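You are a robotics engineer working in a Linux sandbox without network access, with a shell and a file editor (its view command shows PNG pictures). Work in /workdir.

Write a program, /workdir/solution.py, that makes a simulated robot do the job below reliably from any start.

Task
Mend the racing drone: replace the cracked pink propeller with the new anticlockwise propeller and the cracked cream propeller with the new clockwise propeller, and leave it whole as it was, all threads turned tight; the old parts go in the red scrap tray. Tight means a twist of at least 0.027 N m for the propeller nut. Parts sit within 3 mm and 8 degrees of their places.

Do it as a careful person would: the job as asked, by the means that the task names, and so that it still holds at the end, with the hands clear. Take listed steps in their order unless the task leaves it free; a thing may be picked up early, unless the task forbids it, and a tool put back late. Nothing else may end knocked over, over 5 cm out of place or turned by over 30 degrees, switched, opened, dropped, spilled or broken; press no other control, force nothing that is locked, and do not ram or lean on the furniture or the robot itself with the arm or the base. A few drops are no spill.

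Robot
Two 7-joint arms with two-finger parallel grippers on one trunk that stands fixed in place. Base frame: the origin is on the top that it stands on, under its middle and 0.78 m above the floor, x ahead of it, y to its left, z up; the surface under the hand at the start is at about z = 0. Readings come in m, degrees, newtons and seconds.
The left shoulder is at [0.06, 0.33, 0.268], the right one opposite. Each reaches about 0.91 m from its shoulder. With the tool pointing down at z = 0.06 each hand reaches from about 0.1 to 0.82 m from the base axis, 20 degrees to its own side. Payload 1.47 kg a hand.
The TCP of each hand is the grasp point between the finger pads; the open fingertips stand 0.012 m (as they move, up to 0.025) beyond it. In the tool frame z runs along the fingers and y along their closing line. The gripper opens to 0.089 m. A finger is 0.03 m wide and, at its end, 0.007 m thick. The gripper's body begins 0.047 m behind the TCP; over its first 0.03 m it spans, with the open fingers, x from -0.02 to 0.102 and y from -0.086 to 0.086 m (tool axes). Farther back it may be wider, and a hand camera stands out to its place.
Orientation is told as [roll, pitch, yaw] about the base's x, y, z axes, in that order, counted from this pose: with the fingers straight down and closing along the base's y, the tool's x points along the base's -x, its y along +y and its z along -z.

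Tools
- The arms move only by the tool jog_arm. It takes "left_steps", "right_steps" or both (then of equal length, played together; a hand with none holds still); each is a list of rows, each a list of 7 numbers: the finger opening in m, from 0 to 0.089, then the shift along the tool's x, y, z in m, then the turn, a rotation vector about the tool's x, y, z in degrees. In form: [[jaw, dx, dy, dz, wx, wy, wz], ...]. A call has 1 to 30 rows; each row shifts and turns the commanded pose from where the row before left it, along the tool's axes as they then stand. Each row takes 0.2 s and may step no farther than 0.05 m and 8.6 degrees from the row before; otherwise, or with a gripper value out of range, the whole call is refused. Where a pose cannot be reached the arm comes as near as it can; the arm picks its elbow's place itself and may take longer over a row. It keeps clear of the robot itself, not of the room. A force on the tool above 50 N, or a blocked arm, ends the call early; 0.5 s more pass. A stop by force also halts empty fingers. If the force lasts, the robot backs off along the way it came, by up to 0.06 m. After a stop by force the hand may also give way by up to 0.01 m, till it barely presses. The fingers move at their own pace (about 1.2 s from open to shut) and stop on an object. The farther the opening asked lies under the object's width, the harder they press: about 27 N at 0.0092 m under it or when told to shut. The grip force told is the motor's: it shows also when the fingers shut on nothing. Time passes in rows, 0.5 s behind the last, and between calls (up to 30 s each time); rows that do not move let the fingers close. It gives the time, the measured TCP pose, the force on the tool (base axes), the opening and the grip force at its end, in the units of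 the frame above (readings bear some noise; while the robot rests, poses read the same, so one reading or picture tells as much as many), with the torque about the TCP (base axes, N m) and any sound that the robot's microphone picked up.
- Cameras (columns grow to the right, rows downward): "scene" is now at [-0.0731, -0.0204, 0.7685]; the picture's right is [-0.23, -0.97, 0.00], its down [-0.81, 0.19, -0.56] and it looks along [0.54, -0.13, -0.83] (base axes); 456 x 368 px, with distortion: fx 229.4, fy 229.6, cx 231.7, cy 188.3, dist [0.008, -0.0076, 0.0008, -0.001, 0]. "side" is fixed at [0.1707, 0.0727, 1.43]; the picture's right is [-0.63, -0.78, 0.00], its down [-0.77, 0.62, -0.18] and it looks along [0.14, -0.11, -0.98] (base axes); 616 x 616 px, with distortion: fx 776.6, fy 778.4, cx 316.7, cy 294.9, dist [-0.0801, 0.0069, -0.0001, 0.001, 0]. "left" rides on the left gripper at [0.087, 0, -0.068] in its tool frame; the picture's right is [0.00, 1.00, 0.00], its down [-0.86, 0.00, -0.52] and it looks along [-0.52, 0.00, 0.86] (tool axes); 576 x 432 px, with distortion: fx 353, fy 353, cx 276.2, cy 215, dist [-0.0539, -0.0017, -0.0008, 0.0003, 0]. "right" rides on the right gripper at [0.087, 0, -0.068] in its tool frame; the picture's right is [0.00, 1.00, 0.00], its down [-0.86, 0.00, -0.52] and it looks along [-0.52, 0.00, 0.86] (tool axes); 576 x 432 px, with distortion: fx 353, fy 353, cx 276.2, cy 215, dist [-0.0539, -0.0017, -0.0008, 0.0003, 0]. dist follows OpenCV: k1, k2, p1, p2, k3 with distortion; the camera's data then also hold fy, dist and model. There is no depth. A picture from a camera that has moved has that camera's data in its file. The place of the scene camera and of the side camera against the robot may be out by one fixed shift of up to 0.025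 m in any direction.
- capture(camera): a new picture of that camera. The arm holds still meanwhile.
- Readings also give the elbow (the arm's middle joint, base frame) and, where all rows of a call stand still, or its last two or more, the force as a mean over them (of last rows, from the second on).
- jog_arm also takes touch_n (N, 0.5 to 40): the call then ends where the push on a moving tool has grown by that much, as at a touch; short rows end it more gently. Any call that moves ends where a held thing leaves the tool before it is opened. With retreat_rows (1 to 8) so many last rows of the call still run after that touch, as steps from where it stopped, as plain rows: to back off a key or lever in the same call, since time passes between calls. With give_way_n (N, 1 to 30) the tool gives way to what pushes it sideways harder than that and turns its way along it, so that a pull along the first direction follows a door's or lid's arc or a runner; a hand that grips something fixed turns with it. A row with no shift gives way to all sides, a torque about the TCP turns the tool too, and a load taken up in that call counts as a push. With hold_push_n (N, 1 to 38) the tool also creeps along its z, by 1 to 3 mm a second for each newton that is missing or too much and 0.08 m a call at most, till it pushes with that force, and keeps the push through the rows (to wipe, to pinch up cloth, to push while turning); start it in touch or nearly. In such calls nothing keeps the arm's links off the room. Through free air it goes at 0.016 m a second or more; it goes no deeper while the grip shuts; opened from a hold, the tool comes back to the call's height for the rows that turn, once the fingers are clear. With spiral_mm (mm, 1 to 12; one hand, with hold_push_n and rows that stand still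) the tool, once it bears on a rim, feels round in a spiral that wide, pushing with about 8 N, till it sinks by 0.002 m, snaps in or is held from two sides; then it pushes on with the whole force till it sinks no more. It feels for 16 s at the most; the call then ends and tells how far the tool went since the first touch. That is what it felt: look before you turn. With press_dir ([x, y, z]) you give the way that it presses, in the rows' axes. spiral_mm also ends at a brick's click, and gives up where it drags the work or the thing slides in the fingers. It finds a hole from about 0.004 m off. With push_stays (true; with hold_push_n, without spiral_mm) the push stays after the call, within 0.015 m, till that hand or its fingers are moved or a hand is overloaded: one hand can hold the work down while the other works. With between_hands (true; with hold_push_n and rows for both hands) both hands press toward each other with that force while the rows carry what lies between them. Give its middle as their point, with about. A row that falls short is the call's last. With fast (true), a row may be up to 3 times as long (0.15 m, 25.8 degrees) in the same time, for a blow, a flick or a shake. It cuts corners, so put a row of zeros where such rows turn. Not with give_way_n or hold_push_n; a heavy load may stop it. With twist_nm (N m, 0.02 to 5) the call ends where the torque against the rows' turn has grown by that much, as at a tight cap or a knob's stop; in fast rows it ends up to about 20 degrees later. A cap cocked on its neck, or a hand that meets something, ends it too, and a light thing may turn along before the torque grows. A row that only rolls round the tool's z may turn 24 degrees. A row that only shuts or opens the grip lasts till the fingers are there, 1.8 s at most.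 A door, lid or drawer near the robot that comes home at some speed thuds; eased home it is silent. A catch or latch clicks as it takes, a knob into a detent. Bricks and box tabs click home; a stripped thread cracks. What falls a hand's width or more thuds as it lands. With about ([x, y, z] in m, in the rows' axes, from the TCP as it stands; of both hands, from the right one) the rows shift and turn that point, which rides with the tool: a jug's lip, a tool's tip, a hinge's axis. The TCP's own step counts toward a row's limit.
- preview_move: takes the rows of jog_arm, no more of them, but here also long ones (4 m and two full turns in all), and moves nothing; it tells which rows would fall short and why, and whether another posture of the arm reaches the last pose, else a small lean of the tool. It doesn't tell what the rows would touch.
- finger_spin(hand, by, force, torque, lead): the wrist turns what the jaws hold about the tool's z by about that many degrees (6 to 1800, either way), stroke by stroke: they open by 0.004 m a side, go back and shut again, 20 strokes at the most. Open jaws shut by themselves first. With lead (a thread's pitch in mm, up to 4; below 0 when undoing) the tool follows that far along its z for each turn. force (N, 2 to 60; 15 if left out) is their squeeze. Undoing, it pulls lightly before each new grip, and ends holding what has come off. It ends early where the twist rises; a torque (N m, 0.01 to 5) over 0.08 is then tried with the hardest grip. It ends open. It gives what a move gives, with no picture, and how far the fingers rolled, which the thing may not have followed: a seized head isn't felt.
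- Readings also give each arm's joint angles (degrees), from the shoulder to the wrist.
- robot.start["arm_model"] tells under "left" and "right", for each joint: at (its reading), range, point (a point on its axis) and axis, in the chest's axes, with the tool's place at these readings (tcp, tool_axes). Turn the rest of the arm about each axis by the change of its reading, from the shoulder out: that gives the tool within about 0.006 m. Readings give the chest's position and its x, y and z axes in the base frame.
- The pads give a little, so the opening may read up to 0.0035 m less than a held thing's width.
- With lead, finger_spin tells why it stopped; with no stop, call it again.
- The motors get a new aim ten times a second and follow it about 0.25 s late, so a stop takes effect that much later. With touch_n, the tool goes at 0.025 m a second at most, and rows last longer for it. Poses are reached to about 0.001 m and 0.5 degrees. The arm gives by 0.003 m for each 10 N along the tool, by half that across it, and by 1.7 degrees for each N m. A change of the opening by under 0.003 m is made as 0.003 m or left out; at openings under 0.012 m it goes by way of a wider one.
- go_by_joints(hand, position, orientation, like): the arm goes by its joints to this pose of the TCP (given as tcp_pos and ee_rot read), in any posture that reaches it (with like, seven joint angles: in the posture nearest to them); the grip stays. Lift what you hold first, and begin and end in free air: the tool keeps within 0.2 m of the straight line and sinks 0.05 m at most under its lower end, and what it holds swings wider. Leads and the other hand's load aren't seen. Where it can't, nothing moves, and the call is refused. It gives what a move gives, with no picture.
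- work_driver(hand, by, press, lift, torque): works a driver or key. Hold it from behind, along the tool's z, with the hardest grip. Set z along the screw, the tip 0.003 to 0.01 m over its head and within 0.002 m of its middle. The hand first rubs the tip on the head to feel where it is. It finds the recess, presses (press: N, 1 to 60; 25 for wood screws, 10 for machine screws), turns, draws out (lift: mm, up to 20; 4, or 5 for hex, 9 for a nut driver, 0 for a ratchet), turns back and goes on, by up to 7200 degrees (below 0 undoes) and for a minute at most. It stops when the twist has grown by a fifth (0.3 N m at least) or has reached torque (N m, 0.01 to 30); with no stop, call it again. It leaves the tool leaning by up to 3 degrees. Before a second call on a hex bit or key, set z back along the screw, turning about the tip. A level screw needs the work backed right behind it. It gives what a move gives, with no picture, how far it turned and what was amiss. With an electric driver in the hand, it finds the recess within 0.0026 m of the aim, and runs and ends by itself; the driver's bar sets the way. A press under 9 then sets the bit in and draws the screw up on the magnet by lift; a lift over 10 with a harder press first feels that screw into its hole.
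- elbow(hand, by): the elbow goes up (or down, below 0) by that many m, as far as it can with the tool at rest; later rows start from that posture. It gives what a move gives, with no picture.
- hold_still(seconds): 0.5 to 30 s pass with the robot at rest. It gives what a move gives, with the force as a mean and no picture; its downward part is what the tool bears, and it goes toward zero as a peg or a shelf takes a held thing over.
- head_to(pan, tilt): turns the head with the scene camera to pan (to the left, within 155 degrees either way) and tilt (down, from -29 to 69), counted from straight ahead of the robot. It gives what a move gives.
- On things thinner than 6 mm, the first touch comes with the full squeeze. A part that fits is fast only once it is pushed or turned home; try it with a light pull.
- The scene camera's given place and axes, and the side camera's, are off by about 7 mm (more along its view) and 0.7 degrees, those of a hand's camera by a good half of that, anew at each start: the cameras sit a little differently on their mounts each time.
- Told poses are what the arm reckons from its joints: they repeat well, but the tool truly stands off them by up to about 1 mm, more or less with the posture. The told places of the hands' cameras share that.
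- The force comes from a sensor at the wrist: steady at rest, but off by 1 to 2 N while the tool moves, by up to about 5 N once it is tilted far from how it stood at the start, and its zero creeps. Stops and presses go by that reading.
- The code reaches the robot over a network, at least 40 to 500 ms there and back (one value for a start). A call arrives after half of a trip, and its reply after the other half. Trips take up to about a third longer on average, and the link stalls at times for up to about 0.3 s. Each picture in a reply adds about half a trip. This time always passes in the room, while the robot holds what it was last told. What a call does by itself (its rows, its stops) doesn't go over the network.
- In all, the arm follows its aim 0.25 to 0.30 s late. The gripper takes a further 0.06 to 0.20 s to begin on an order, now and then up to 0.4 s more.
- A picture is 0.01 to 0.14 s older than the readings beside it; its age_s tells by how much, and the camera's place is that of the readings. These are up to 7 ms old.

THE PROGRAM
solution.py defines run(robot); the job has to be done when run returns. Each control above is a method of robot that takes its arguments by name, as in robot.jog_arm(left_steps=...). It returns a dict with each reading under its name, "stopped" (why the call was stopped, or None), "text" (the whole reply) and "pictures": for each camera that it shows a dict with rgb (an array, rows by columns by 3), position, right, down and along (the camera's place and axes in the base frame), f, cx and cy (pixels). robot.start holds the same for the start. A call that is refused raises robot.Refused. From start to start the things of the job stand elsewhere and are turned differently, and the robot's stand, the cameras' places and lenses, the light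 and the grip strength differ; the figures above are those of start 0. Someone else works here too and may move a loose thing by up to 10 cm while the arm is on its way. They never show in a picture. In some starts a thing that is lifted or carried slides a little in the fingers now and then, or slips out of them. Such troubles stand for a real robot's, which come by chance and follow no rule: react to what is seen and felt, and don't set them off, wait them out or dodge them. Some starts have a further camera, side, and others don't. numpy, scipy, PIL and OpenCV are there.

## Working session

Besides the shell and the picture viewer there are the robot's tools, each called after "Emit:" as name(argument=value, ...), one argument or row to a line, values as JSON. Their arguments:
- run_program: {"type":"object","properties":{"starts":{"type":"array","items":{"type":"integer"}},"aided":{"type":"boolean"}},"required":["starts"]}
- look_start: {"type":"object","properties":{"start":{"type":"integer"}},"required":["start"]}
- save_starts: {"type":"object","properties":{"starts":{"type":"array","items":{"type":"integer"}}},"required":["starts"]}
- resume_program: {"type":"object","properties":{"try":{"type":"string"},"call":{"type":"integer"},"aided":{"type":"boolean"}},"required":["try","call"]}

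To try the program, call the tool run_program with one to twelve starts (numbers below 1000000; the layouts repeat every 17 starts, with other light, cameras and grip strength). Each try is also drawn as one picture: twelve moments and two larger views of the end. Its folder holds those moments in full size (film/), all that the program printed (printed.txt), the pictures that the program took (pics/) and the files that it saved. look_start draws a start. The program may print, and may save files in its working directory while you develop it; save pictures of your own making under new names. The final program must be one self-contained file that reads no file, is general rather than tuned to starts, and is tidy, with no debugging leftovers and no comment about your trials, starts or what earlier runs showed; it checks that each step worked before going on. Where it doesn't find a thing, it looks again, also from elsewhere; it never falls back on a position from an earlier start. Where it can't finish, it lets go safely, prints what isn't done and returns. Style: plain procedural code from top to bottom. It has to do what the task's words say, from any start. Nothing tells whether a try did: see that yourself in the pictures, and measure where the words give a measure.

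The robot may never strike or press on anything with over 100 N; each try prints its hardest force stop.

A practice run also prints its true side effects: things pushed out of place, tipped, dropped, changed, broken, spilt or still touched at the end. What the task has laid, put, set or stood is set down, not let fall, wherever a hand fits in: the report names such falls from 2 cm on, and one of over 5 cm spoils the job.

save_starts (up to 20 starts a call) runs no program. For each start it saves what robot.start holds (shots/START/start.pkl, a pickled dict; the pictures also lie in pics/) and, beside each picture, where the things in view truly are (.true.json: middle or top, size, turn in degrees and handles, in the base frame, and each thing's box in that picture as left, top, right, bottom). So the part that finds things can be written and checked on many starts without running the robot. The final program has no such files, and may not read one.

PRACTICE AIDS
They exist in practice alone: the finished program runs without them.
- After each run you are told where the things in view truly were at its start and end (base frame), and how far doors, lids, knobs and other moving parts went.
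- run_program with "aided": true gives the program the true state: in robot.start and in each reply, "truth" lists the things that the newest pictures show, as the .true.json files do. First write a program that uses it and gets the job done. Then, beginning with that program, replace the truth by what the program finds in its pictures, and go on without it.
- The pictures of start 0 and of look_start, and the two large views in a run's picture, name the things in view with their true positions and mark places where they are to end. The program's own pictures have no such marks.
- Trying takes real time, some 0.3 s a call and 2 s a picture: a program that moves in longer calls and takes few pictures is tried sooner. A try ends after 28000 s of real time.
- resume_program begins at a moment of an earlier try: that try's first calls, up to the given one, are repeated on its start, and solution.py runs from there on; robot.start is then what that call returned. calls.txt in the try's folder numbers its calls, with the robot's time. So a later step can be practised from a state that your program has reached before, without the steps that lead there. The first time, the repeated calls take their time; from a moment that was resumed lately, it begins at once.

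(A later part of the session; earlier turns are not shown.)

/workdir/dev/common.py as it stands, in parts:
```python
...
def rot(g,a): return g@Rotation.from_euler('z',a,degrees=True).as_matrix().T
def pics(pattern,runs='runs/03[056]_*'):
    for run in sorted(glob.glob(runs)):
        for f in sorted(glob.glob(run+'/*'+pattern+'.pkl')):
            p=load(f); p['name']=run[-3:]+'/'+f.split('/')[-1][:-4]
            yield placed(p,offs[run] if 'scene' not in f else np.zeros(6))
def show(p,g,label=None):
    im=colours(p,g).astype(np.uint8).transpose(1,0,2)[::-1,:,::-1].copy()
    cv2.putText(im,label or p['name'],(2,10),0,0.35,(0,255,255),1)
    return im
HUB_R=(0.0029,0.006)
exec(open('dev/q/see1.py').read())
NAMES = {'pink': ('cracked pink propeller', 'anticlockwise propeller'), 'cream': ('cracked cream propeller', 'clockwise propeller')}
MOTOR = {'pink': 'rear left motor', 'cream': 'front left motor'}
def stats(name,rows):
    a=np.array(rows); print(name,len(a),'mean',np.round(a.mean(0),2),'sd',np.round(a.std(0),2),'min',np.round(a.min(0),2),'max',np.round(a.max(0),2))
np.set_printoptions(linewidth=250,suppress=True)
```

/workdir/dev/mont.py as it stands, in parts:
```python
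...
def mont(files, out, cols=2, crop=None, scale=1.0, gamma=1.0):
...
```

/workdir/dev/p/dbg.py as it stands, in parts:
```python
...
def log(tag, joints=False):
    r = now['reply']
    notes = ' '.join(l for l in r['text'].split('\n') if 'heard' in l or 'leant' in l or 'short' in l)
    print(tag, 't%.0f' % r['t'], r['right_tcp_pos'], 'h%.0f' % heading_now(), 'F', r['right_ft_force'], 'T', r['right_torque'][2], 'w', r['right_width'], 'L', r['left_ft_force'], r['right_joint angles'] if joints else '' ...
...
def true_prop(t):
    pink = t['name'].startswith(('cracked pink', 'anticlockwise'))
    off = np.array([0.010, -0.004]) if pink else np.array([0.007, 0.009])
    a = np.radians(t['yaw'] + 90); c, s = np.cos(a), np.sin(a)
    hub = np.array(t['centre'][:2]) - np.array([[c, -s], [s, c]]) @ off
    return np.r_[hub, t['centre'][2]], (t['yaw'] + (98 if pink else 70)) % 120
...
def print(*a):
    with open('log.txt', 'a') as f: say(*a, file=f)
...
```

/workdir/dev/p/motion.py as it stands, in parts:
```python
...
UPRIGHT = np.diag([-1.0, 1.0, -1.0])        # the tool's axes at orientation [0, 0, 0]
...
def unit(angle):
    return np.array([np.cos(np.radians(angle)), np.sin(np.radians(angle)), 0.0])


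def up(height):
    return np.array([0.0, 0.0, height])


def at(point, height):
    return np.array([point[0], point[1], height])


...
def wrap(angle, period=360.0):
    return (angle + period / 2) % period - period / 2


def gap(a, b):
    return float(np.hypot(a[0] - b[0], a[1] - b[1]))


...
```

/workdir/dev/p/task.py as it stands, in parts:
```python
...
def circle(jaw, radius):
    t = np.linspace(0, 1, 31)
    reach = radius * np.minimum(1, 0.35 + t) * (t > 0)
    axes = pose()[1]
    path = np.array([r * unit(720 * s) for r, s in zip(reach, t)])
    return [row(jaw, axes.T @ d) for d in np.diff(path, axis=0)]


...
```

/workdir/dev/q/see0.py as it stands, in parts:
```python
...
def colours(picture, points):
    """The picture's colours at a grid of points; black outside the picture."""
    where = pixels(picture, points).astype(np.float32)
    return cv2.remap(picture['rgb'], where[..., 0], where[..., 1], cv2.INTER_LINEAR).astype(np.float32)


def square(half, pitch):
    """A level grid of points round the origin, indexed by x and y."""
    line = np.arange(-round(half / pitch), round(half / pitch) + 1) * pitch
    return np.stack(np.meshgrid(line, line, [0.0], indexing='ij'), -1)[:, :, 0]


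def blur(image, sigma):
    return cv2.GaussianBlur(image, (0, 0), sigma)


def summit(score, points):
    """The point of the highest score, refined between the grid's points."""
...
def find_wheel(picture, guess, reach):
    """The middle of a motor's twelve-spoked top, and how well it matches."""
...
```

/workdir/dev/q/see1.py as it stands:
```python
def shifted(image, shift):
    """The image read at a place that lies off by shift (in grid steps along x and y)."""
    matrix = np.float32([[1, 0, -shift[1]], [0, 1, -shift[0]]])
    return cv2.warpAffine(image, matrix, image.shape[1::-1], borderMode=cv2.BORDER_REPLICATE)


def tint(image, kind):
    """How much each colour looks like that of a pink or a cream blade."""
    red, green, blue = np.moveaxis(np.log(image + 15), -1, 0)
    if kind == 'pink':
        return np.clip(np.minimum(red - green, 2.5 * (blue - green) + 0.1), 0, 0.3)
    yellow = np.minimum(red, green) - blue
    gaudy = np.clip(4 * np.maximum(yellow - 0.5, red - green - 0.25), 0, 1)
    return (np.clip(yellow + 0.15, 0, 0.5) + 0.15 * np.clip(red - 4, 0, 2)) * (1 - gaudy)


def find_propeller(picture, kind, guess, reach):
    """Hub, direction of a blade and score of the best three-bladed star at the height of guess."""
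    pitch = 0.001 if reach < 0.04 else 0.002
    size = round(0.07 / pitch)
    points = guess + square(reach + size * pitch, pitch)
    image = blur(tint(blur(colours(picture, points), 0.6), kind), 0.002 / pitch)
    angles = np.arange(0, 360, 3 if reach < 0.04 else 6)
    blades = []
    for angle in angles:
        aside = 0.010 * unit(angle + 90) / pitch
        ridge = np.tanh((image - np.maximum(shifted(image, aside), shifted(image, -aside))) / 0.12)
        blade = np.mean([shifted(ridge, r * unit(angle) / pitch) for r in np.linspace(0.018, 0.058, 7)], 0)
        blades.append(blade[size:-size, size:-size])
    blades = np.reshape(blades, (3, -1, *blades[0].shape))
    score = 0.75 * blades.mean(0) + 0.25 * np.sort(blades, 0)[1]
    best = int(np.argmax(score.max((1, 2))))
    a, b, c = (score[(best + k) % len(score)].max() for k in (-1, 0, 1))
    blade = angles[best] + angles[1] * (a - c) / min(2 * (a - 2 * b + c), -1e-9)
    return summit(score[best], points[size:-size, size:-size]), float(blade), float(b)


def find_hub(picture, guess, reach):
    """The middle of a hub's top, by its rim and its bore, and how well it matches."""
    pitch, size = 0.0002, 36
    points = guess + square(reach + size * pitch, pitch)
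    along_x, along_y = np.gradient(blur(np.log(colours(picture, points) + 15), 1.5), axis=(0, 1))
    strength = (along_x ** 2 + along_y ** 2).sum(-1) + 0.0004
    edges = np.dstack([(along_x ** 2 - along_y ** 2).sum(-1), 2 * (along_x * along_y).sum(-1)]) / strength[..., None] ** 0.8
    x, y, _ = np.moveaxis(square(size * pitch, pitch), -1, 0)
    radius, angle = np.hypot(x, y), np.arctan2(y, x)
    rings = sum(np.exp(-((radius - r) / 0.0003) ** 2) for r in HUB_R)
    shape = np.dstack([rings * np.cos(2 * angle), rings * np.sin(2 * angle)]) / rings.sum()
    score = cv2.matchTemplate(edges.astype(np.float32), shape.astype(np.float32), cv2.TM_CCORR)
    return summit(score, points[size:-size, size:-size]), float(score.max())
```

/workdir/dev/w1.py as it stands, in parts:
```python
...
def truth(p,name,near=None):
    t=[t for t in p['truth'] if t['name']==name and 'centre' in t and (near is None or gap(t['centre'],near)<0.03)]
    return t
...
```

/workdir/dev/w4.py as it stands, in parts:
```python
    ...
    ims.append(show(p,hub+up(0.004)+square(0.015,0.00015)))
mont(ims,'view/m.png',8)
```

```bash
cd /workdir; python - <<'EOF'
s=open('dev/q/see1.py').read()
a=s.index('def tint'); b=s.index('def find_hub')
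s=s[:a]+'''def tint(image, kind):
    """Two cues in which a blade outdoes its surroundings, and where its colour is likely."""
    red, green, blue = np.moveaxis(np.log(image + 15), -1, 0)
    if kind == 'pink':
        pink = np.clip(np.minimum(red - green, 2.5 * (blue - green) + 0.1), 0, 0.3)
        return np.dstack([pink / 0.12, np.clip(blue - green, -0.1, 0.2) / 0.1]), np.clip((red - green) / 0.1, 0, 1)
    yellow = np.minimum(red, green) - blue
    likely = np.minimum(np.minimum(yellow + 0.35, 0.7 - yellow), np.minimum(0.35 - red + green, green - 4.0))
    return np.dstack([yellow / 0.07, red / 0.3]), np.clip(likely / 0.15, 0, 1)


def blade_maps(picture, kind, points, angles):
    """For each angle and each point of the grid: how clearly a blade runs from there that way."""
    pitch = points[1, 0, 0] - points[0, 0, 0]
    cues, likely = (blur(layer, 0.0018 / pitch) for layer in tint(blur(colours(picture, points), 0.6), kind))
    for angle in angles:
        aside = 0.010 * unit(angle + 90) / pitch
        ridge = np.tanh((cues - np.maximum(shifted(cues, aside), shifted(cues, -aside))).max(-1))
        ridge = np.minimum(ridge, ridge * likely)
        yield np.mean([shifted(ridge, r * unit(angle) / pitch) for r in np.linspace(0.018, 0.058, 7)], 0)


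def find_star(picture, kind, guess, reach):
    """The rough middle of the best three-bladed star at the height of guess, and its score."""
    points = guess + square(reach + 0.07, 0.002)
    blades = np.array([m[35:-35, 35:-35] for m in blade_maps(picture, kind, points, range(0, 360, 6))])
    blades = np.maximum(blades, np.roll(blades, 1, 0) - 0.05).reshape(3, 20, *blades.shape[1:])
    score = blur((0.8 * blades.mean(0) + 0.2 * blades.min(0)).max(0), 1)
    return summit(score, points[35:-35, 35:-35]), float(score.max())


def find_blades(picture, kind, hub):
    """The mean direction of the blades round a known hub, and how clearly they show."""
    angles = np.arange(0, 360, 2)
    seen = np.array([m[70, 70] for m in blade_maps(picture, kind, hub + square(0.07, 0.001), angles)])
    wave = np.sum(np.maximum(seen, 0) ** 2 * np.exp(3j * np.radians(angles)))
    blade = float(np.degrees(np.angle(wave))) / 3
    return blade, float(np.mean([seen[np.abs(wrap(angles - blade - k)) < 10].max() for k in (0, 120, 240)]))


'''+s[b:]
open('dev/q/see1.py','w').write(s)
EOF
cat > dev/w5.py <<'EOF'
exec(open('dev/common.py').read())
for kind in ('pink','cream'):
  for tag,which,reach in (('stand_',1,0.2),('_new_',1,0.03),('newheld_',1,0.02),('newover_',1,0.02),('_old_',0,0.01),('oldheld_',0,0.02),('fallen_',1,0.03),('scrapped_',0,0.03)):
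    rows=[];t0=time.time()
    for p in pics(tag+kind):
        tcp=np.array(p['reading']['right_tcp_pos'])
        t=[t for t in truth(p,NAMES[kind][which]) if (t['centre'][2]<0.03 if tag=='stand_' else gap(t['centre'],tcp)<0.05)]
        if not t: continue
        hub,b=true_prop(t[0])
        h,s=find_star(p,kind,hub+(np.array([.03,-.05,0]) if reach>.1 else 0),reach)
        h2,s2=find_hub(p,h+up(0.0035),0.009)
        a,s3=find_blades(p,kind,h2-up(0.0035))
        rows.append([gap(h,hub)*1e3,s,*(h2-hub)[:2]*1e3,s2*10,wrap(a-b,120),s3])
        if gap(h,hub)>0.009 or gap(h2,hub)>0.003 or abs(wrap(a-b-2,120))>5: print('   BAD',p['name'],np.round(rows[-1],2))
    if rows: stats(tag+kind+' %.2fs'%((time.time()-t0)/len(rows)),rows)
EOF
python dev/w5.py
```

```text
   BAD 121/020_stand_pink [ 4.71  0.85 -1.12 -3.75  1.53  1.26  0.96]
stand_pink 0.62s 14 mean [ 3.93  0.81 -0.88 -0.11  2.02  1.85  0.94] sd [0.83 0.06 0.94 1.37 0.28 0.31 0.04] min [ 2.49  0.7  -2.33 -3.75  1.53  1.26  0.85] max [5.28 0.87 0.87 1.93 2.44 2.33 0.97]
_new_pink 0.33s 14 mean [4.37 0.82 0.08 0.6  2.64 1.92 0.94] sd [0.83 0.04 0.94 0.94 0.21 0.39 0.02] min [ 2.37  0.76 -1.11 -1.67  2.12  1.44  0.89] max [5.71 0.88 1.38 1.81 3.05 2.83 0.97]
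   BAD 122/022_newheld_pink [3.92 0.85 1.1  7.38 1.94 1.17 0.72]
   BAD 123/022_newheld_pink [ 4.39  0.82  2.5  -7.31  2.28  1.36  0.55]
   BAD 125/022_newheld_pink [ 3.46  0.8   2.64 -8.92  2.24  1.37  0.46]
newheld_pink 0.33s 14 mean [ 4.53  0.77  0.9  -0.08  2.41  1.7   0.82] sd [1.39 0.07 1.08 3.84 0.44 1.38 0.14] min [ 1.1   0.54 -1.08 -8.92  1.92 -1.95  0.46] max [6.35 0.85 2.64 7.38 3.44 3.51 0.95]
newover_pink 0.33s 16 mean [ 4.06  0.56 -1.04  1.27  2.24  3.97  0.71] sd [1.71 0.09 0.83 1.02 0.16 1.99 0.1 ] min [ 1.41  0.34 -2.17 -1.2   1.96 -0.67  0.48] max [8.12 0.67 0.88 2.32 2.45 6.54 0.85]
   BAD 119/016_old_pink [  2.97   0.63 -10.38   8.86   2.08  12.44   0.36]
   BAD 120/016_old_pink [ 2.54  0.67 -9.94  9.1   1.97 12.4   0.38]
   BAD 121/016_old_pink [  2.89   0.74 -10.45   8.49   1.81  12.17   0.41]
   BAD 122/016_old_pink [  3.77   0.6  -12.14   9.12   1.96  13.25   0.35]
   BAD 124/016_old_pink [  3.3    0.59 -10.42   9.53   1.97  12.71   0.35]
   BAD 125/016_old_pink [  4.28   0.59 -11.71   8.46   1.79  13.4    0.35]
_old_pink 0.31s 11 mean [ 3.59  0.64 -6.38  5.67  1.89  7.94  0.58] sd [0.83 0.05 4.95 3.59 0.15 5.27 0.24] min [  2.26   0.57 -12.14   1.19   1.55   1.52   0.35] max [ 4.83  0.74  0.35  9.53  2.08 13.4   0.9 ]
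   BAD 123/017_oldheld_pink [ 3.17  0.6  -2.21  2.37  2.41  4.57  0.8 ]
oldheld_pink 0.32s 11 mean [ 2.98  0.57 -1.13  1.33  2.28  4.68  0.76] sd [1.02 0.06 0.88 0.96 0.21 0.42 0.05] min [ 1.71  0.49 -2.21 -0.55  2.08  4.09  0.69] max [4.89 0.71 0.73 2.66 2.8  5.45 0.86]
   BAD 103/018_fallen_pink [ 3.21  0.68 -1.08  3.82  1.57  3.28  0.7 ]
   BAD 109/018_fallen_pink [ 2.45  0.77 -1.44  3.2   1.82  2.08  0.89]
fallen_pink 0.33s 3 mean [ 2.36  0.72 -0.91  3.27  1.65  2.79  0.82] sd [0.74 0.04 0.51 0.42 0.12 0.52 0.08] min [ 1.41  0.68 -1.44  2.8   1.57  2.08  0.7 ] max [ 3.21  0.77 -0.22  3.82  1.82  3.28  0.89]
   BAD rt0/019_scrapped_pink [ 4.19  0.83 11.7  -5.67  1.82 -5.31  0.48]
   BAD 119/019_scrapped_pink [ 2.36  0.91  3.17 -2.    1.45  2.74  0.98]
scrapped_pink 0.33s 11 mean [ 3.18  0.89  1.76 -0.59  1.76  1.75  0.94] sd [0.71 0.02 3.37 1.84 0.31 2.26 0.14] min [ 2.24  0.83 -0.57 -5.67  1.27 -5.31  0.48] max [ 4.42  0.91 11.7   1.59  2.29  2.91  0.99]
   BAD 103/019_stand_cream [ 1.27  0.7   7.2  -8.99  2.01 10.1   0.44]
   BAD 113/019_stand_cream [  2.97   0.61   8.38 -11.9    1.21  12.31   0.5 ]
   BAD 120/044_stand_cream [ 1.09  0.64  7.22 -9.36  2.05 10.13  0.41]
   BAD 127/048_stand_cream [ 2.21  0.64 -1.17  3.66  1.45  0.19  0.73]
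stand_cream 0.61s 11 mean [ 2.35  0.64  1.51 -2.48  1.44  3.73  0.67] sd [0.77 0.04 3.81 4.89 0.32 4.44 0.14] min [  1.09   0.61  -2.24 -11.9    0.93  -0.14   0.41] max [ 3.31  0.76  8.38  3.66  2.05 12.31  0.86]
_new_cream 0.33s 11 mean [ 1.94  0.67 -0.18  0.61  1.93  0.8   0.8 ] sd [0.78 0.03 0.94 0.88 0.19 0.26 0.03] min [ 0.41  0.63 -1.62 -0.99  1.58  0.23  0.76] max [3.03 0.76 1.32 1.77 2.25 1.19 0.87]
   BAD 103/022_newheld_cream [ 1.63  0.5   1.52  2.67  2.82 -0.15  0.69]
newheld_cream 0.32s 11 mean [ 2.17  0.58 -0.15  1.42  3.06 -0.04  0.73] sd [1.07 0.08 1.08 0.83 0.26 0.93 0.06] min [ 0.49  0.48 -1.85 -0.3   2.79 -2.54  0.64] max [4.89 0.75 1.52 2.67 3.55 1.01 0.88]
   BAD 124/048_newover_cream [ 2.39  0.71  3.22 -3.95  1.55  1.78  0.7 ]
newover_cream 0.32s 14 mean [ 3.33  0.82  1.1  -1.13  2.67  1.72  0.9 ] sd [1.22 0.06 1.06 0.91 0.54 0.9  0.07] min [ 0.8   0.67 -0.71 -3.95  1.55 -0.58  0.7 ] max [5.22 0.88 3.22 0.18 3.51 2.74 0.96]
_old_cream 0.32s 8 mean [ 2.42  0.89 -0.17 -0.76  1.49  2.49  0.96] sd [0.81 0.02 0.88 0.58 0.28 0.36 0.03] min [ 1.01  0.84 -1.46 -1.65  1.24  1.8   0.89] max [3.56 0.92 1.11 0.19 2.03 2.85 0.99]
oldheld_cream 0.32s 8 mean [ 3.97  0.85 -0.01 -0.87  2.88  2.64  0.93] sd [0.74 0.01 0.77 0.65 0.39 0.35 0.01] min [ 2.75  0.83 -1.18 -1.87  2.5   1.96  0.9 ] max [ 4.89  0.87  1.15 -0.06  3.56  3.1   0.94]
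fallen_cream 0.32s 3 mean [ 1.88  0.91  0.7  -0.35  2.44  4.51  0.99] sd [0.83 0.01 0.69 0.57 0.17 0.26 0.  ] min [ 1.05  0.91 -0.06 -1.04  2.25  4.14  0.99] max [3.01 0.92 1.6  0.35 2.67 4.69 0.99]
scrapped_cream 0.33s 8 mean [ 3.6   0.45 -0.55 -0.32  2.31  1.69  0.57] sd [0.78 0.15 0.77 0.78 0.45 0.85 0.14] min [ 2.26  0.3  -1.55 -1.37  1.74  0.13  0.44] max [4.79 0.68 0.76 0.78 3.01 2.9  0.79]
```

```bash
cd /workdir; cat > dev/w6.py <<'EOF'
exec(open('dev/common.py').read())
ims=[]
for kind in ('pink','cream'):
  for tag,which in (('_new_',1),('stand_',1),('_cal7',0),('_cal0',0),('survey',0)):
    acc=[]
    for p in pics(tag+(kind if tag[-1]=='_' else '')):
        t=[t for t in truth(p,NAMES[kind][which]) if (t['centre'][2]<0.03 or which==0)]
        if not t or (tag.startswith('_cal') and kind=='pink'): continue
        hub,b=true_prop(t[0])
        h2,s2=find_hub(p,hub+up(0.0035),0.002)
        acc.append(colours(p,h2-up(0.0035)+rot(square(0.075,0.0005),t[0]['yaw']+90)))
    if not acc: continue
    im=np.mean(acc,0).astype(np.uint8).transpose(1,0,2)[::-1,:,::-1].copy()
    b=8 if kind=='pink' else -20
    for k in range(3):
        for r in (0.02,0.035,0.05,0.065):
            q=r*unit(120*k+b)/0.0005; cv2.circle(im,(int(150+q[0]),int(150-q[1])),1,(0,255,0),-1)
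    cv2.putText(im,tag+kind,(2,12),0,0.4,(0,255,255),1)
    ims.append(im)
mont(ims,'view/m.png',4,scale=1.3)
EOF
python dev/w6.py
```

```text
(no output)
```

View /workdir/view/m.png

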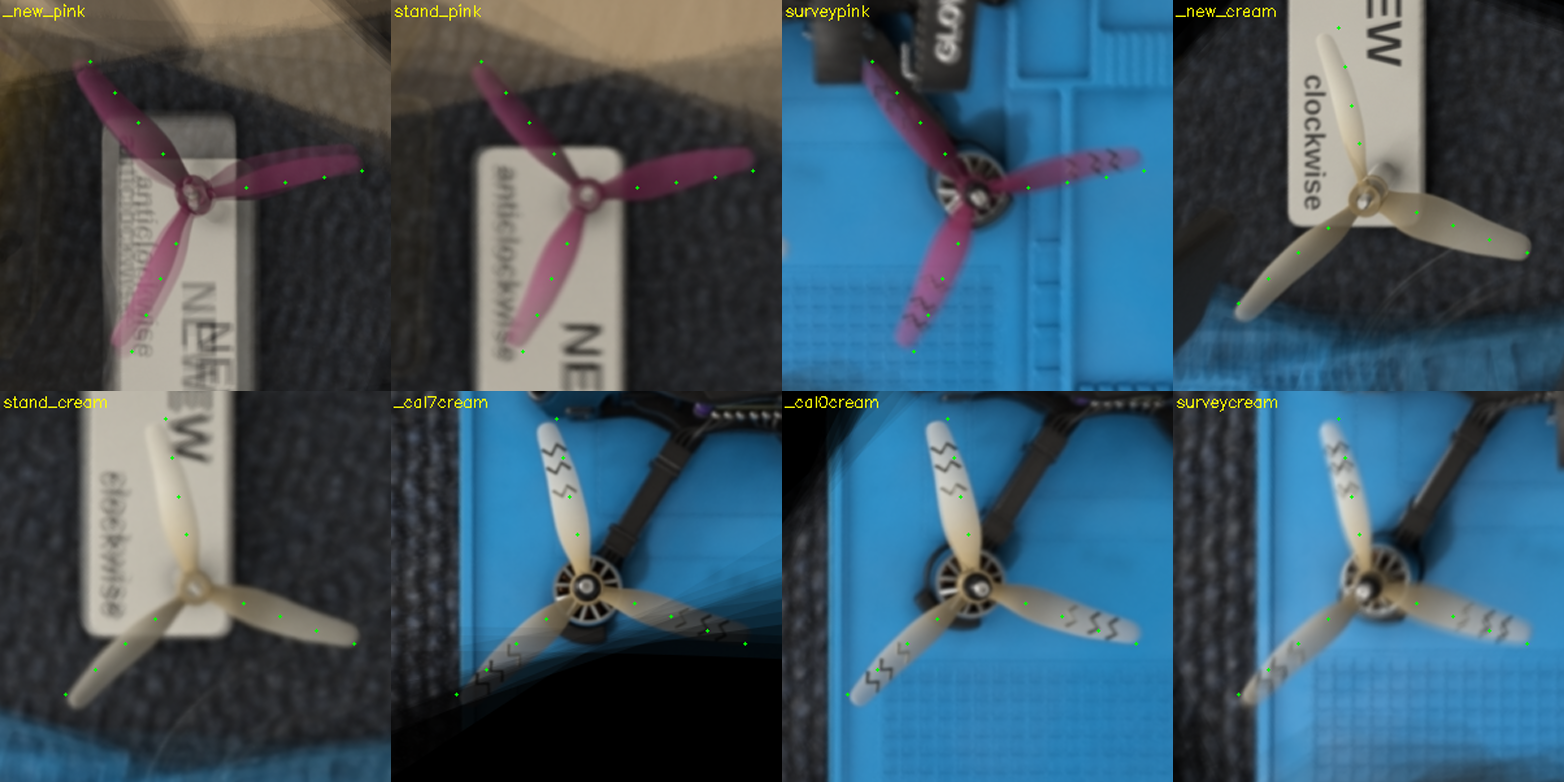

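```bash
cd /workdir; python - <<'EOF'
s=open('dev/q/see1.py').read()
a=s.index('def blade_maps'); b=s.index('def find_hub')
s=s[:a]+'''def find_star(picture, kind, guess, reach):
    """Middle, mean blade direction and score of the best three-bladed star at the height of guess."""
    pitch = 0.001 if reach < 0.04 else 0.002
    size = round(0.07 / pitch)
    points = guess + square(reach + 0.071, pitch)
    cues, likely = (blur(layer, 0.0018 / pitch) for layer in tint(blur(colours(picture, points), 0.6), kind))
    maps = []
    for angle in range(0, 360, 3):
        aside = 0.010 * unit(angle + 90) / pitch
        ridge = (cues - np.maximum(shifted(cues, aside), shifted(cues, -aside))).max(-1)
        ridge = np.tanh(np.minimum(ridge, ridge * likely))
        maps.append(sum(shifted(ridge, r * unit(angle) / pitch)[size:-size, size:-size]
                        for r in np.linspace(0.014, 0.062, 9)) / 9)
    blades = np.array([np.roll(maps, -(angle // 3), 0) for angle in BLADES[kind]])
    score = 0.8 * blades.mean(0) + 0.2 * blades.min(0)
    best = int(np.argmax(score.max((1, 2))))
    a, b, c = (score[(best + k) % 120].max() for k in (-1, 0, 1))
    blade = 3 * best + 3 * (a - c) / min(2 * (a - 2 * b + c), -1e-9) + np.mean(BLADES[kind]) - 120
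    return summit(score[best], points[size:-size, size:-size]), float(blade), float(b)


'''+s[b:]
open('dev/q/see1.py','w').write(s)
s=open('dev/w5.py').read()
s=s.replace("h,s=find_star","h,a,s=find_star").replace("0.009)\n","0.004)\n").replace("        a,s3=find_blades(p,kind,h2-up(0.0035))\n","").replace("[gap(h,hub)*1e3,s,","[*(h-hub)[:2]*1e3,s,").replace(",s3]","]").replace("gap(h,hub)>0.009","gap(h,hub)>0.0045")
open('dev/w5.py','w').write(s)
EOF
echo "BLADES={'pink':(0,117,231),'cream':(0,120,240)}" >> dev/common.py; sed -i "s/print(name,len(a),'mean',np.round(a.mean(0),2),'sd',np.round(a.std(0),2),'min',np.round(a.min(0),2),'max',np.round(a.max(0),2))/print(name,len(a),'mean',np.round(a.mean(0),1),'sd',np.round(a.std(0),1),'min',np.round(a.min(0),2))/" dev/common.py; python dev/w5.py
```

```text
   BAD 121/020_stand_pink [-3.01 -1.72  0.93 -1.14 -3.73  1.53  2.25]
stand_pink 0.80s 14 mean [-1.5  0.1  0.9 -0.8 -0.1  2.   2. ] sd [1.  1.1 0.1 1.1 1.4 0.3 0.4] min [-3.01 -1.72  0.76 -2.33 -3.73  1.53  1.2 ]
_new_pink 0.40s 14 mean [-1.9 -0.1  0.9  0.1  0.6  2.6  1.8] sd [0.9 1.1 0.  0.9 0.9 0.2 0.3] min [-3.77 -2.1   0.86 -1.1  -1.67  2.11  1.1 ]
   BAD rt0/022_newheld_pink [-5.14 -0.33  0.83 -4.86 -4.33  0.77 -1.21]
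   BAD 121/022_newheld_pink [-3.88 -2.38  0.84  0.12 -0.72  2.96  1.21]
   BAD 122/022_newheld_pink [-6.8  -0.7   0.91 -8.49 -4.16  0.63  2.73]
newheld_pink 0.32s 14 mean [-2.8 -0.3  0.8 -0.7  0.1  2.1  2. ] sd [1.7 1.7 0.1 2.7 2.1 0.7 1.2] min [-6.8  -2.38  0.66 -8.49 -4.33  0.63 -1.21]
   BAD rt0/024_newover_pink [ 4.13 -2.52  0.66  0.13  1.48  1.35 -0.49]
   BAD 109/017_newover_pink [-4.19  2.95  0.69 -1.61  2.    2.34  3.05]
   BAD 120/024_newover_pink [ 6.01 -3.64  0.79  2.01 -0.67  1.61  1.45]
   BAD 121/024_newover_pink [ 3.12 -3.3   0.81  0.22  0.29  2.42  3.1 ]
   BAD 127/026_newover_pink [-3.67  4.06  0.74 -1.39  2.32  2.33  4.02]
   BAD 127/028_newover_pink [-3.18  4.    0.75 -0.83  1.98  2.33  3.81]
newover_pink 0.31s 16 mean [ 0.2 -0.7  0.7 -0.9  1.2  2.1  3.2] sd [2.8 2.8 0.1 1.  1.  0.3 1.1] min [-4.19 -4.    0.52 -2.08 -1.2   1.35 -0.49]
_old_pink 0.25s 11 mean [-1.1 -1.2  0.8 -0.8  1.1  1.7  3.1] sd [1.  0.9 0.1 0.8 0.7 0.2 0.5] min [-2.68 -2.29  0.71 -1.72 -0.    1.44  2.04]
   BAD 123/017_oldheld_pink [-0.06 -0.84  0.76 -2.21  2.38  2.42  3.92]
oldheld_pink 0.29s 11 mean [ 0.8 -2.1  0.7 -1.1  1.3  2.3  3.9] sd [0.9 0.8 0.1 0.9 0.9 0.2 0.3] min [-0.25 -3.85  0.65 -2.21 -0.55  2.02  3.34]
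   BAD 103/018_fallen_pink [ 1.8   0.14  0.76 -1.19  3.93  1.57  2.31]
   BAD 109/018_fallen_pink [ 0.64 -0.24  0.87 -1.45  3.19  1.82  1.55]
fallen_pink 0.34s 3 mean [ 1.3 -0.4  0.8 -1.   3.3  1.7  2.1] sd [0.5 0.5 0.1 0.5 0.5 0.1 0.4] min [ 0.64 -0.98  0.76 -1.45  2.79  1.57  1.55]
   BAD rt0/019_scrapped_pink [5.01 2.85 0.9  1.4  1.3  1.24 0.71]
   BAD 119/019_scrapped_pink [-0.56 -0.89  0.98  3.17 -2.01  1.45  2.61]
scrapped_pink 0.34s 11 mean [-0.5  0.8  1.   0.8  0.   1.7  1.9] sd [1.9 1.  0.  1.2 1.  0.3 0.6] min [-2.43 -0.89  0.9  -0.57 -2.01  1.24  0.71]
   BAD 127/048_stand_cream [-2.11  0.51  0.69 -1.17  3.67  1.45  2.32]
stand_cream 0.71s 11 mean [-1.5 -1.5  0.7 -0.5  0.3  1.3  2.6] sd [1.1 0.9 0.  0.9 1.4 0.2 0.5] min [-3.67 -2.89  0.65 -2.27 -1.3   0.94  1.77]
_new_cream 0.37s 11 mean [-0.9 -1.7  0.7 -0.2  0.6  1.9  2.5] sd [1.1 0.7 0.  0.9 0.9 0.2 0.3] min [-2.38 -2.9   0.7  -1.61 -0.99  1.58  1.87]
   BAD 103/022_newheld_cream [ 1.65 -0.18  0.66  1.45  2.72  2.82  4.09]
   BAD 126/046_newheld_cream [-4.03 -3.9   0.7  -1.59  0.1   1.65  1.96]
newheld_cream 0.28s 11 mean [-0.4 -1.8  0.7 -0.1  1.3  2.9  2.6] sd [1.9 1.1 0.1 1.  0.9 0.5 0.7] min [-4.03 -3.9   0.58 -1.66 -0.3   1.65  1.77]
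   BAD 109/023_newover_cream [-2.62  4.57  0.77  1.07  0.57  1.12  3.47]
   BAD 121/048_newover_cream [-3.62 -0.04  0.89 -7.62 -1.71  1.16  0.  ]
   BAD 124/048_newover_cream [-0.47  3.91  0.82  3.53  0.26  0.72  2.77]
   BAD 126/048_newover_cream [-4.81  1.31  0.9  -0.81 -0.78  1.43  2.83]
   BAD 126/050_newover_cream [-4.45  1.88  0.95 -0.45 -0.58  1.92  2.28]
   BAD 126/052_newover_cream [-4.63  1.6   0.95 -0.63 -0.72  2.07  2.25]
   BAD 127/052_newover_cream [-3.79  2.56  0.96 -0.7   0.23  2.83  3.31]
newover_cream 0.29s 14 mean [-2.9  1.3  0.9  0.2 -0.7  2.2  2.2] sd [1.6 1.5 0.1 2.5 0.7 0.8 1. ] min [-4.81 -0.55  0.77 -7.62 -1.71  0.72  0.  ]
_old_cream 0.23s 8 mean [-1.4 -0.3  1.  -0.2 -0.8  1.5  2.9] sd [1.1 1.3 0.  0.9 0.6 0.3 0.5] min [-2.56 -2.02  0.97 -1.47 -1.61  1.24  2.22]
   BAD 123/041_oldheld_cream [-4.64  1.07  0.98 -0.64  0.04  2.56  2.91]
   BAD 125/043_oldheld_cream [-5.12  0.13  0.97 -1.12 -0.66  2.54  3.49]
   BAD 126/041_oldheld_cream [-5.05  0.44  0.9  -1.17 -0.28  2.52  2.38]
oldheld_cream 0.28s 8 mean [-3.8  0.4  1.  -0.1 -0.8  2.7  2.8] sd [1.  0.6 0.  0.8 0.7 0.3 0.5] min [-5.12 -0.55  0.9  -1.17 -1.88  2.49  2.09]
fallen_cream 0.34s 3 mean [ 0.6  2.4  1.   0.7 -0.4  2.4  4.8] sd [0.7 0.9 0.  0.7 0.6 0.2 0.3] min [-0.04  1.29  0.99 -0.07 -1.04  2.26  4.47]
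   BAD 125/045_scrapped_cream [-4.28 -1.64  0.44 -1.55 -0.57  1.89  1.7 ]
scrapped_cream 0.34s 8 mean [-3.5 -0.3  0.6 -0.6 -0.3  2.3  2.3] sd [0.8 0.9 0.1 0.8 0.8 0.4 0.5] min [-4.39 -1.64  0.43 -1.55 -1.32  1.74  1.7 ]
```

```bash
cd /workdir; python - <<'EOF'
s=open('dev/q/see1.py').read()
b=s.index('def find_hub')
s=s[:b]+'''def find_hub(picture, guess, reach):
    """The middle of a hub's top, by its bore, its rim and its foot, and how well they match."""
    pitch, size = 0.0002, 70
    points = guess + square(reach + size * pitch, pitch)
    along_x, along_y = np.gradient(blur(np.log(colours(picture, points) + 15), 1.5), axis=(0, 1))
    strength = ((along_x ** 2 + along_y ** 2).sum(-1, keepdims=True) + 0.0004) ** 0.8
    edges = np.dstack([(along_x ** 2 - along_y ** 2).sum(-1), 2 * (along_x * along_y).sum(-1)]) / strength
    view = picture['eye'] - guess
    foot = at(view, 0.0) * HUB_H / view[2]
    shape = 0
    for middle, radius in ((0 * foot, HUB_R[0]), (0 * foot, HUB_R[1]), (foot, HUB_R[1])):
        spoke = square(size * pitch, pitch) - middle
        ring = np.exp(-((np.linalg.norm(spoke, axis=-1) - radius) / 0.0003) ** 2) * (spoke @ middle >= 0)
        angle = 2 * np.arctan2(spoke[..., 1], spoke[..., 0])
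        shape = shape + np.dstack([ring * np.cos(angle), ring * np.sin(angle)])
    score = cv2.matchTemplate(edges.astype(np.float32), shape.astype(np.float32), cv2.TM_CCORR) / 900
    return summit(score, points[size:-size, size:-size]), float(score.max())
'''
open('dev/q/see1.py','w').write(s)
EOF
echo "HUB_H=0.007" >> dev/common.py
cat > dev/w7.py <<'EOF'
exec(open('dev/common.py').read())
for kind in ('pink','cream'):
    P=[p for p in pics('_pressed_'+kind) if '129' not in p['name']]
    W=[find_wheel(p,truth(p,MOTOR[kind])[0]['centre'],0.004)[0] for p in P]
    for z in (0.036,0.037,0.038,0.039):
        r=[]
        for p,w in zip(P,W):
            h,s=find_hub(p,at(w,z),0.003); v=p['eye']-w; v=at(v,0)/np.linalg.norm(v[:2])
            r.append([(h-w)@v*1e3,np.cross(v,h-w)[2]*1e3,s*10])
        stats(kind+str(z),r)
    P=[(p,true_prop([t for t in truth(p,NAMES[kind][1]) if gap(t['centre'],p['reading']['right_tcp_pos'])<0.05][0])[0]) for p in list(pics('newover_'+kind))+list(pics('_new_'+kind)) if '129' not in p['name']]
    for HUB_R,HUB_H in (((.0029,.006),.007),((.0026,.006),.007),((.0032,.006),.007),((.0029,.0057),.007),((.0029,.0063),.007),((.0029,.006),.006),((.0029,.006),.008)):
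        print(HUB_R,HUB_H,np.mean([find_hub(p,h+up(.0035),0.004)[1] for p,h in P]))
    HUB_R,HUB_H=(.0029,.006),.007
EOF
python dev/w7.py
```

```text
Traceback (most recent call last):
  File "/workdir/dev/w7.py", line 4, in <module>
    W=[find_wheel(p,truth(p,MOTOR[kind])[0]['centre'],0.004)[0] for p in P]
                    ~~~~~~~~~~~~~~~~~~~~^^^
IndexError: list index out of range
```

```bash
cd /workdir; sed -i "s/if '129' not in p\['name'\]\]\$/if '129' not in p['name'] and truth(p,MOTOR[kind])]/" dev/w7.py; python dev/w7.py
```

```text
pink0.036 9 mean [-1.4 -0.2  1.2] sd [0.5 0.1 0.2] min [-2.83 -0.31  1.  ]
pink0.037 9 mean [-0.7 -0.2  1.2] sd [0.6 0.1 0.2] min [-2.16 -0.38  0.97]
pink0.038 9 mean [-0.4 -0.2  1.1] sd [1.  0.1 0.2] min [-2.53 -0.45  0.9 ]
pink0.039 9 mean [ 0.  -0.2  1.1] sd [1.1 0.2 0.2] min [-1.75 -0.75  0.84]
(0.0029, 0.006) 0.007 0.18409575720628102
(0.0026, 0.006) 0.007 0.16439297248919804
(0.0032, 0.006) 0.007 0.19586740136146547
(0.0029, 0.0057) 0.007 0.19201660652955374
(0.0029, 0.0063) 0.007 0.1699853594104449
(0.0029, 0.006) 0.006 0.22707582314809163
(0.0029, 0.006) 0.008 0.1755702406167984
cream0.036 8 mean [-1.2  0.1  1.3] sd [0.2 0.2 0.3] min [-1.52 -0.18  1.01]
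cream0.037 8 mean [-0.5  0.1  1.3] sd [0.2 0.2 0.3] min [-0.84 -0.21  0.98]
cream0.038 8 mean [0.2 0.  1.2] sd [0.2 0.2 0.3] min [-0.16 -0.19  0.85]
cream0.039 8 mean [0.5 0.1 1.2] sd [0.8 0.2 0.3] min [-1.65 -0.21  0.79]
(0.0029, 0.006) 0.007 0.19962314569524356
(0.0026, 0.006) 0.007 0.19825317870293344
(0.0032, 0.006) 0.007 0.18703615931527956
(0.0029, 0.0057) 0.007 0.18848033089722907
(0.0029, 0.0063) 0.007 0.1844621588076864
(0.0029, 0.006) 0.006 0.2384652974350112
(0.0029, 0.006) 0.008 0.1932836441057069
```

```bash
cd /workdir; cat > dev/w7.py <<'EOF'
exec(open('dev/common.py').read())
for kind in ('pink','cream'):
    P=[(p,true_prop([t for t in truth(p,NAMES[kind][1]) if gap(t['centre'],p['reading']['right_tcp_pos'])<0.05][0])[0]) for p in list(pics('newover_'+kind))+list(pics('_new_'+kind)) if '129' not in p['name']]
    for HUB_R,HUB_H in (((.003,.006),.005),((.003,.006),.0055),((.003,.006),.006),((.003,.006),.0065),((.003,.0058),.006),((.0028,.0058),.006),((.003,.0062),.006)):
        print(HUB_R,HUB_H,np.mean([find_hub(p,h+up(.003),0.004)[1] for p,h in P]))
    HUB_R,HUB_H=(.003,.006),.006
    P=[p for p in pics('_pressed_'+kind) if '129' not in p['name'] and truth(p,MOTOR[kind])]
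    W=[find_wheel(p,truth(p,MOTOR[kind])[0]['centre'],0.004)[0] for p in P]
    for z in (0.036,0.037,0.038):
        r=[]
        for p,w in zip(P,W):
            h,s=find_hub(p,at(w,z),0.003); v=p['eye']-w; v=at(v,0)/np.linalg.norm(v[:2])
            r.append([(h-w)@v*1e3,np.cross(v,h-w)[2]*1e3,s*10])
        stats(kind+str(z),r)
    # held: prior from the grip geometry only
    for tag in ('newheld_','newover_','oldheld_'):
      r=[]
      for p in pics(tag+kind):
        tcp=np.array(p['reading']['right_tcp_pos']); ax=Rotation.from_euler('xyz',p['reading']['right_ee_rot'],degrees=True).as_matrix()@UPRIGHT
        t=[t for t in truth(p,NAMES[kind][tag[0]=='n']) if gap(t['centre'],tcp)<0.05 and t['centre'][2]>0.04]
        if not t: continue
        hub=true_prop(t[0])[0]
        prior=tcp+ax@[0,-0.025,0.007 if tag[0]=='n' else 0.010]+up(0.0025)
        h,s=find_hub(p,prior,0.008)
        r.append([*(ax.T@(hub+up(0.0025)-prior))*1e3,*(h-hub)[:2]*1e3,s*10])
        if gap(h,hub)>0.003: print('  BAD',p['name'],np.round(r[-1],1))
      stats(tag+kind,r)
EOF
python dev/w7.py
```

```text
(0.003, 0.006) 0.005 0.2585669987160584
(0.003, 0.006) 0.0055 0.2707843364312731
(0.003, 0.006) 0.006 0.2666793388539347
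(0.003, 0.006) 0.0065 0.25034628602965125
(0.003, 0.0058) 0.006 0.25943998221693365
(0.0028, 0.0058) 0.006 0.24983672694913273
(0.003, 0.0062) 0.006 0.2547933079045394
pink0.036 9 mean [-1.1 -0.1  1.4] sd [0.2 0.2 0.2] min [-1.72 -0.36  1.06]
pink0.037 9 mean [-0.4 -0.1  1.4] sd [0.2 0.2 0.2] min [-0.98 -0.37  1.04]
pink0.038 9 mean [ 0.2 -0.1  1.3] sd [0.2 0.2 0.2] min [-0.25 -0.44  1.02]
newheld_pink 14 mean [ 0.1  1.3  0.  -0.6  0.4  2.9] sd [0.5 0.4 1.1 1.2 1.  0.5] min [-0.81  0.52 -1.3  -2.11 -1.49  1.72]
newover_pink 16 mean [ 0.1  1.   0.1 -0.5  0.1  2.5] sd [0.8 0.3 1.2 0.8 1.3 0.3] min [-1.3   0.63 -1.58 -1.4  -1.57  1.78]
  BAD rt0/017_oldheld_pink [-0.4  1.   0.7  1.5 -6.1  2.5]
  BAD 127/017_oldheld_pink [ 0.4  0.8  1.6 -1.4  2.9  1.7]
oldheld_pink 11 mean [-0.4  1.   0.9 -0.8  0.2  2.5] sd [0.6 0.3 0.6 1.  2.2 0.3] min [-1.53  0.49 -0.34 -1.7  -6.06  1.72]
(0.003, 0.006) 0.005 0.2336420089006424
(0.003, 0.006) 0.0055 0.2357078367471695
(0.003, 0.006) 0.006 0.22704439759254455
(0.003, 0.006) 0.0065 0.214245485663414
(0.003, 0.0058) 0.006 0.219547518491745
(0.0028, 0.0058) 0.006 0.21758072316646576
(0.003, 0.0062) 0.006 0.219240620136261
cream0.036 8 mean [-1.1  0.1  1.5] sd [0.1 0.2 0.3] min [-1.35 -0.15  1.15]
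cream0.037 8 mean [-0.4  0.1  1.5] sd [0.1 0.2 0.3] min [-0.67 -0.18  1.14]
cream0.038 8 mean [0.3 0.  1.4] sd [0.1 0.2 0.3] min [ 0.12 -0.36  1.12]
  BAD 103/022_newheld_cream [-1.1 -0.6  1.4  1.7  3.   2.7]
newheld_cream 11 mean [-0.1  0.5  0.5 -0.4  0.7  3.2] sd [0.6 0.6 0.5 1.2 1.  0.3] min [-1.13 -0.55 -0.3  -2.29 -0.54  2.67]
  BAD 120/048_newover_cream [-0.8  0.2  1.4  2.7 -1.8  2.9]
newover_cream 14 mean [-0.   0.5  0.5  0.4 -0.4  2.4] sd [0.6 0.3 0.4 1.1 0.6 0.4] min [-1.11 -0.02 -0.26 -1.   -1.84  1.64]
oldheld_cream 8 mean [ 0.3  0.   0.5 -0.5 -0.3  2.9] sd [0.4 0.3 0.6 0.9 0.8 0.4] min [-0.11 -0.39 -0.29 -1.46 -1.4   2.36]
```

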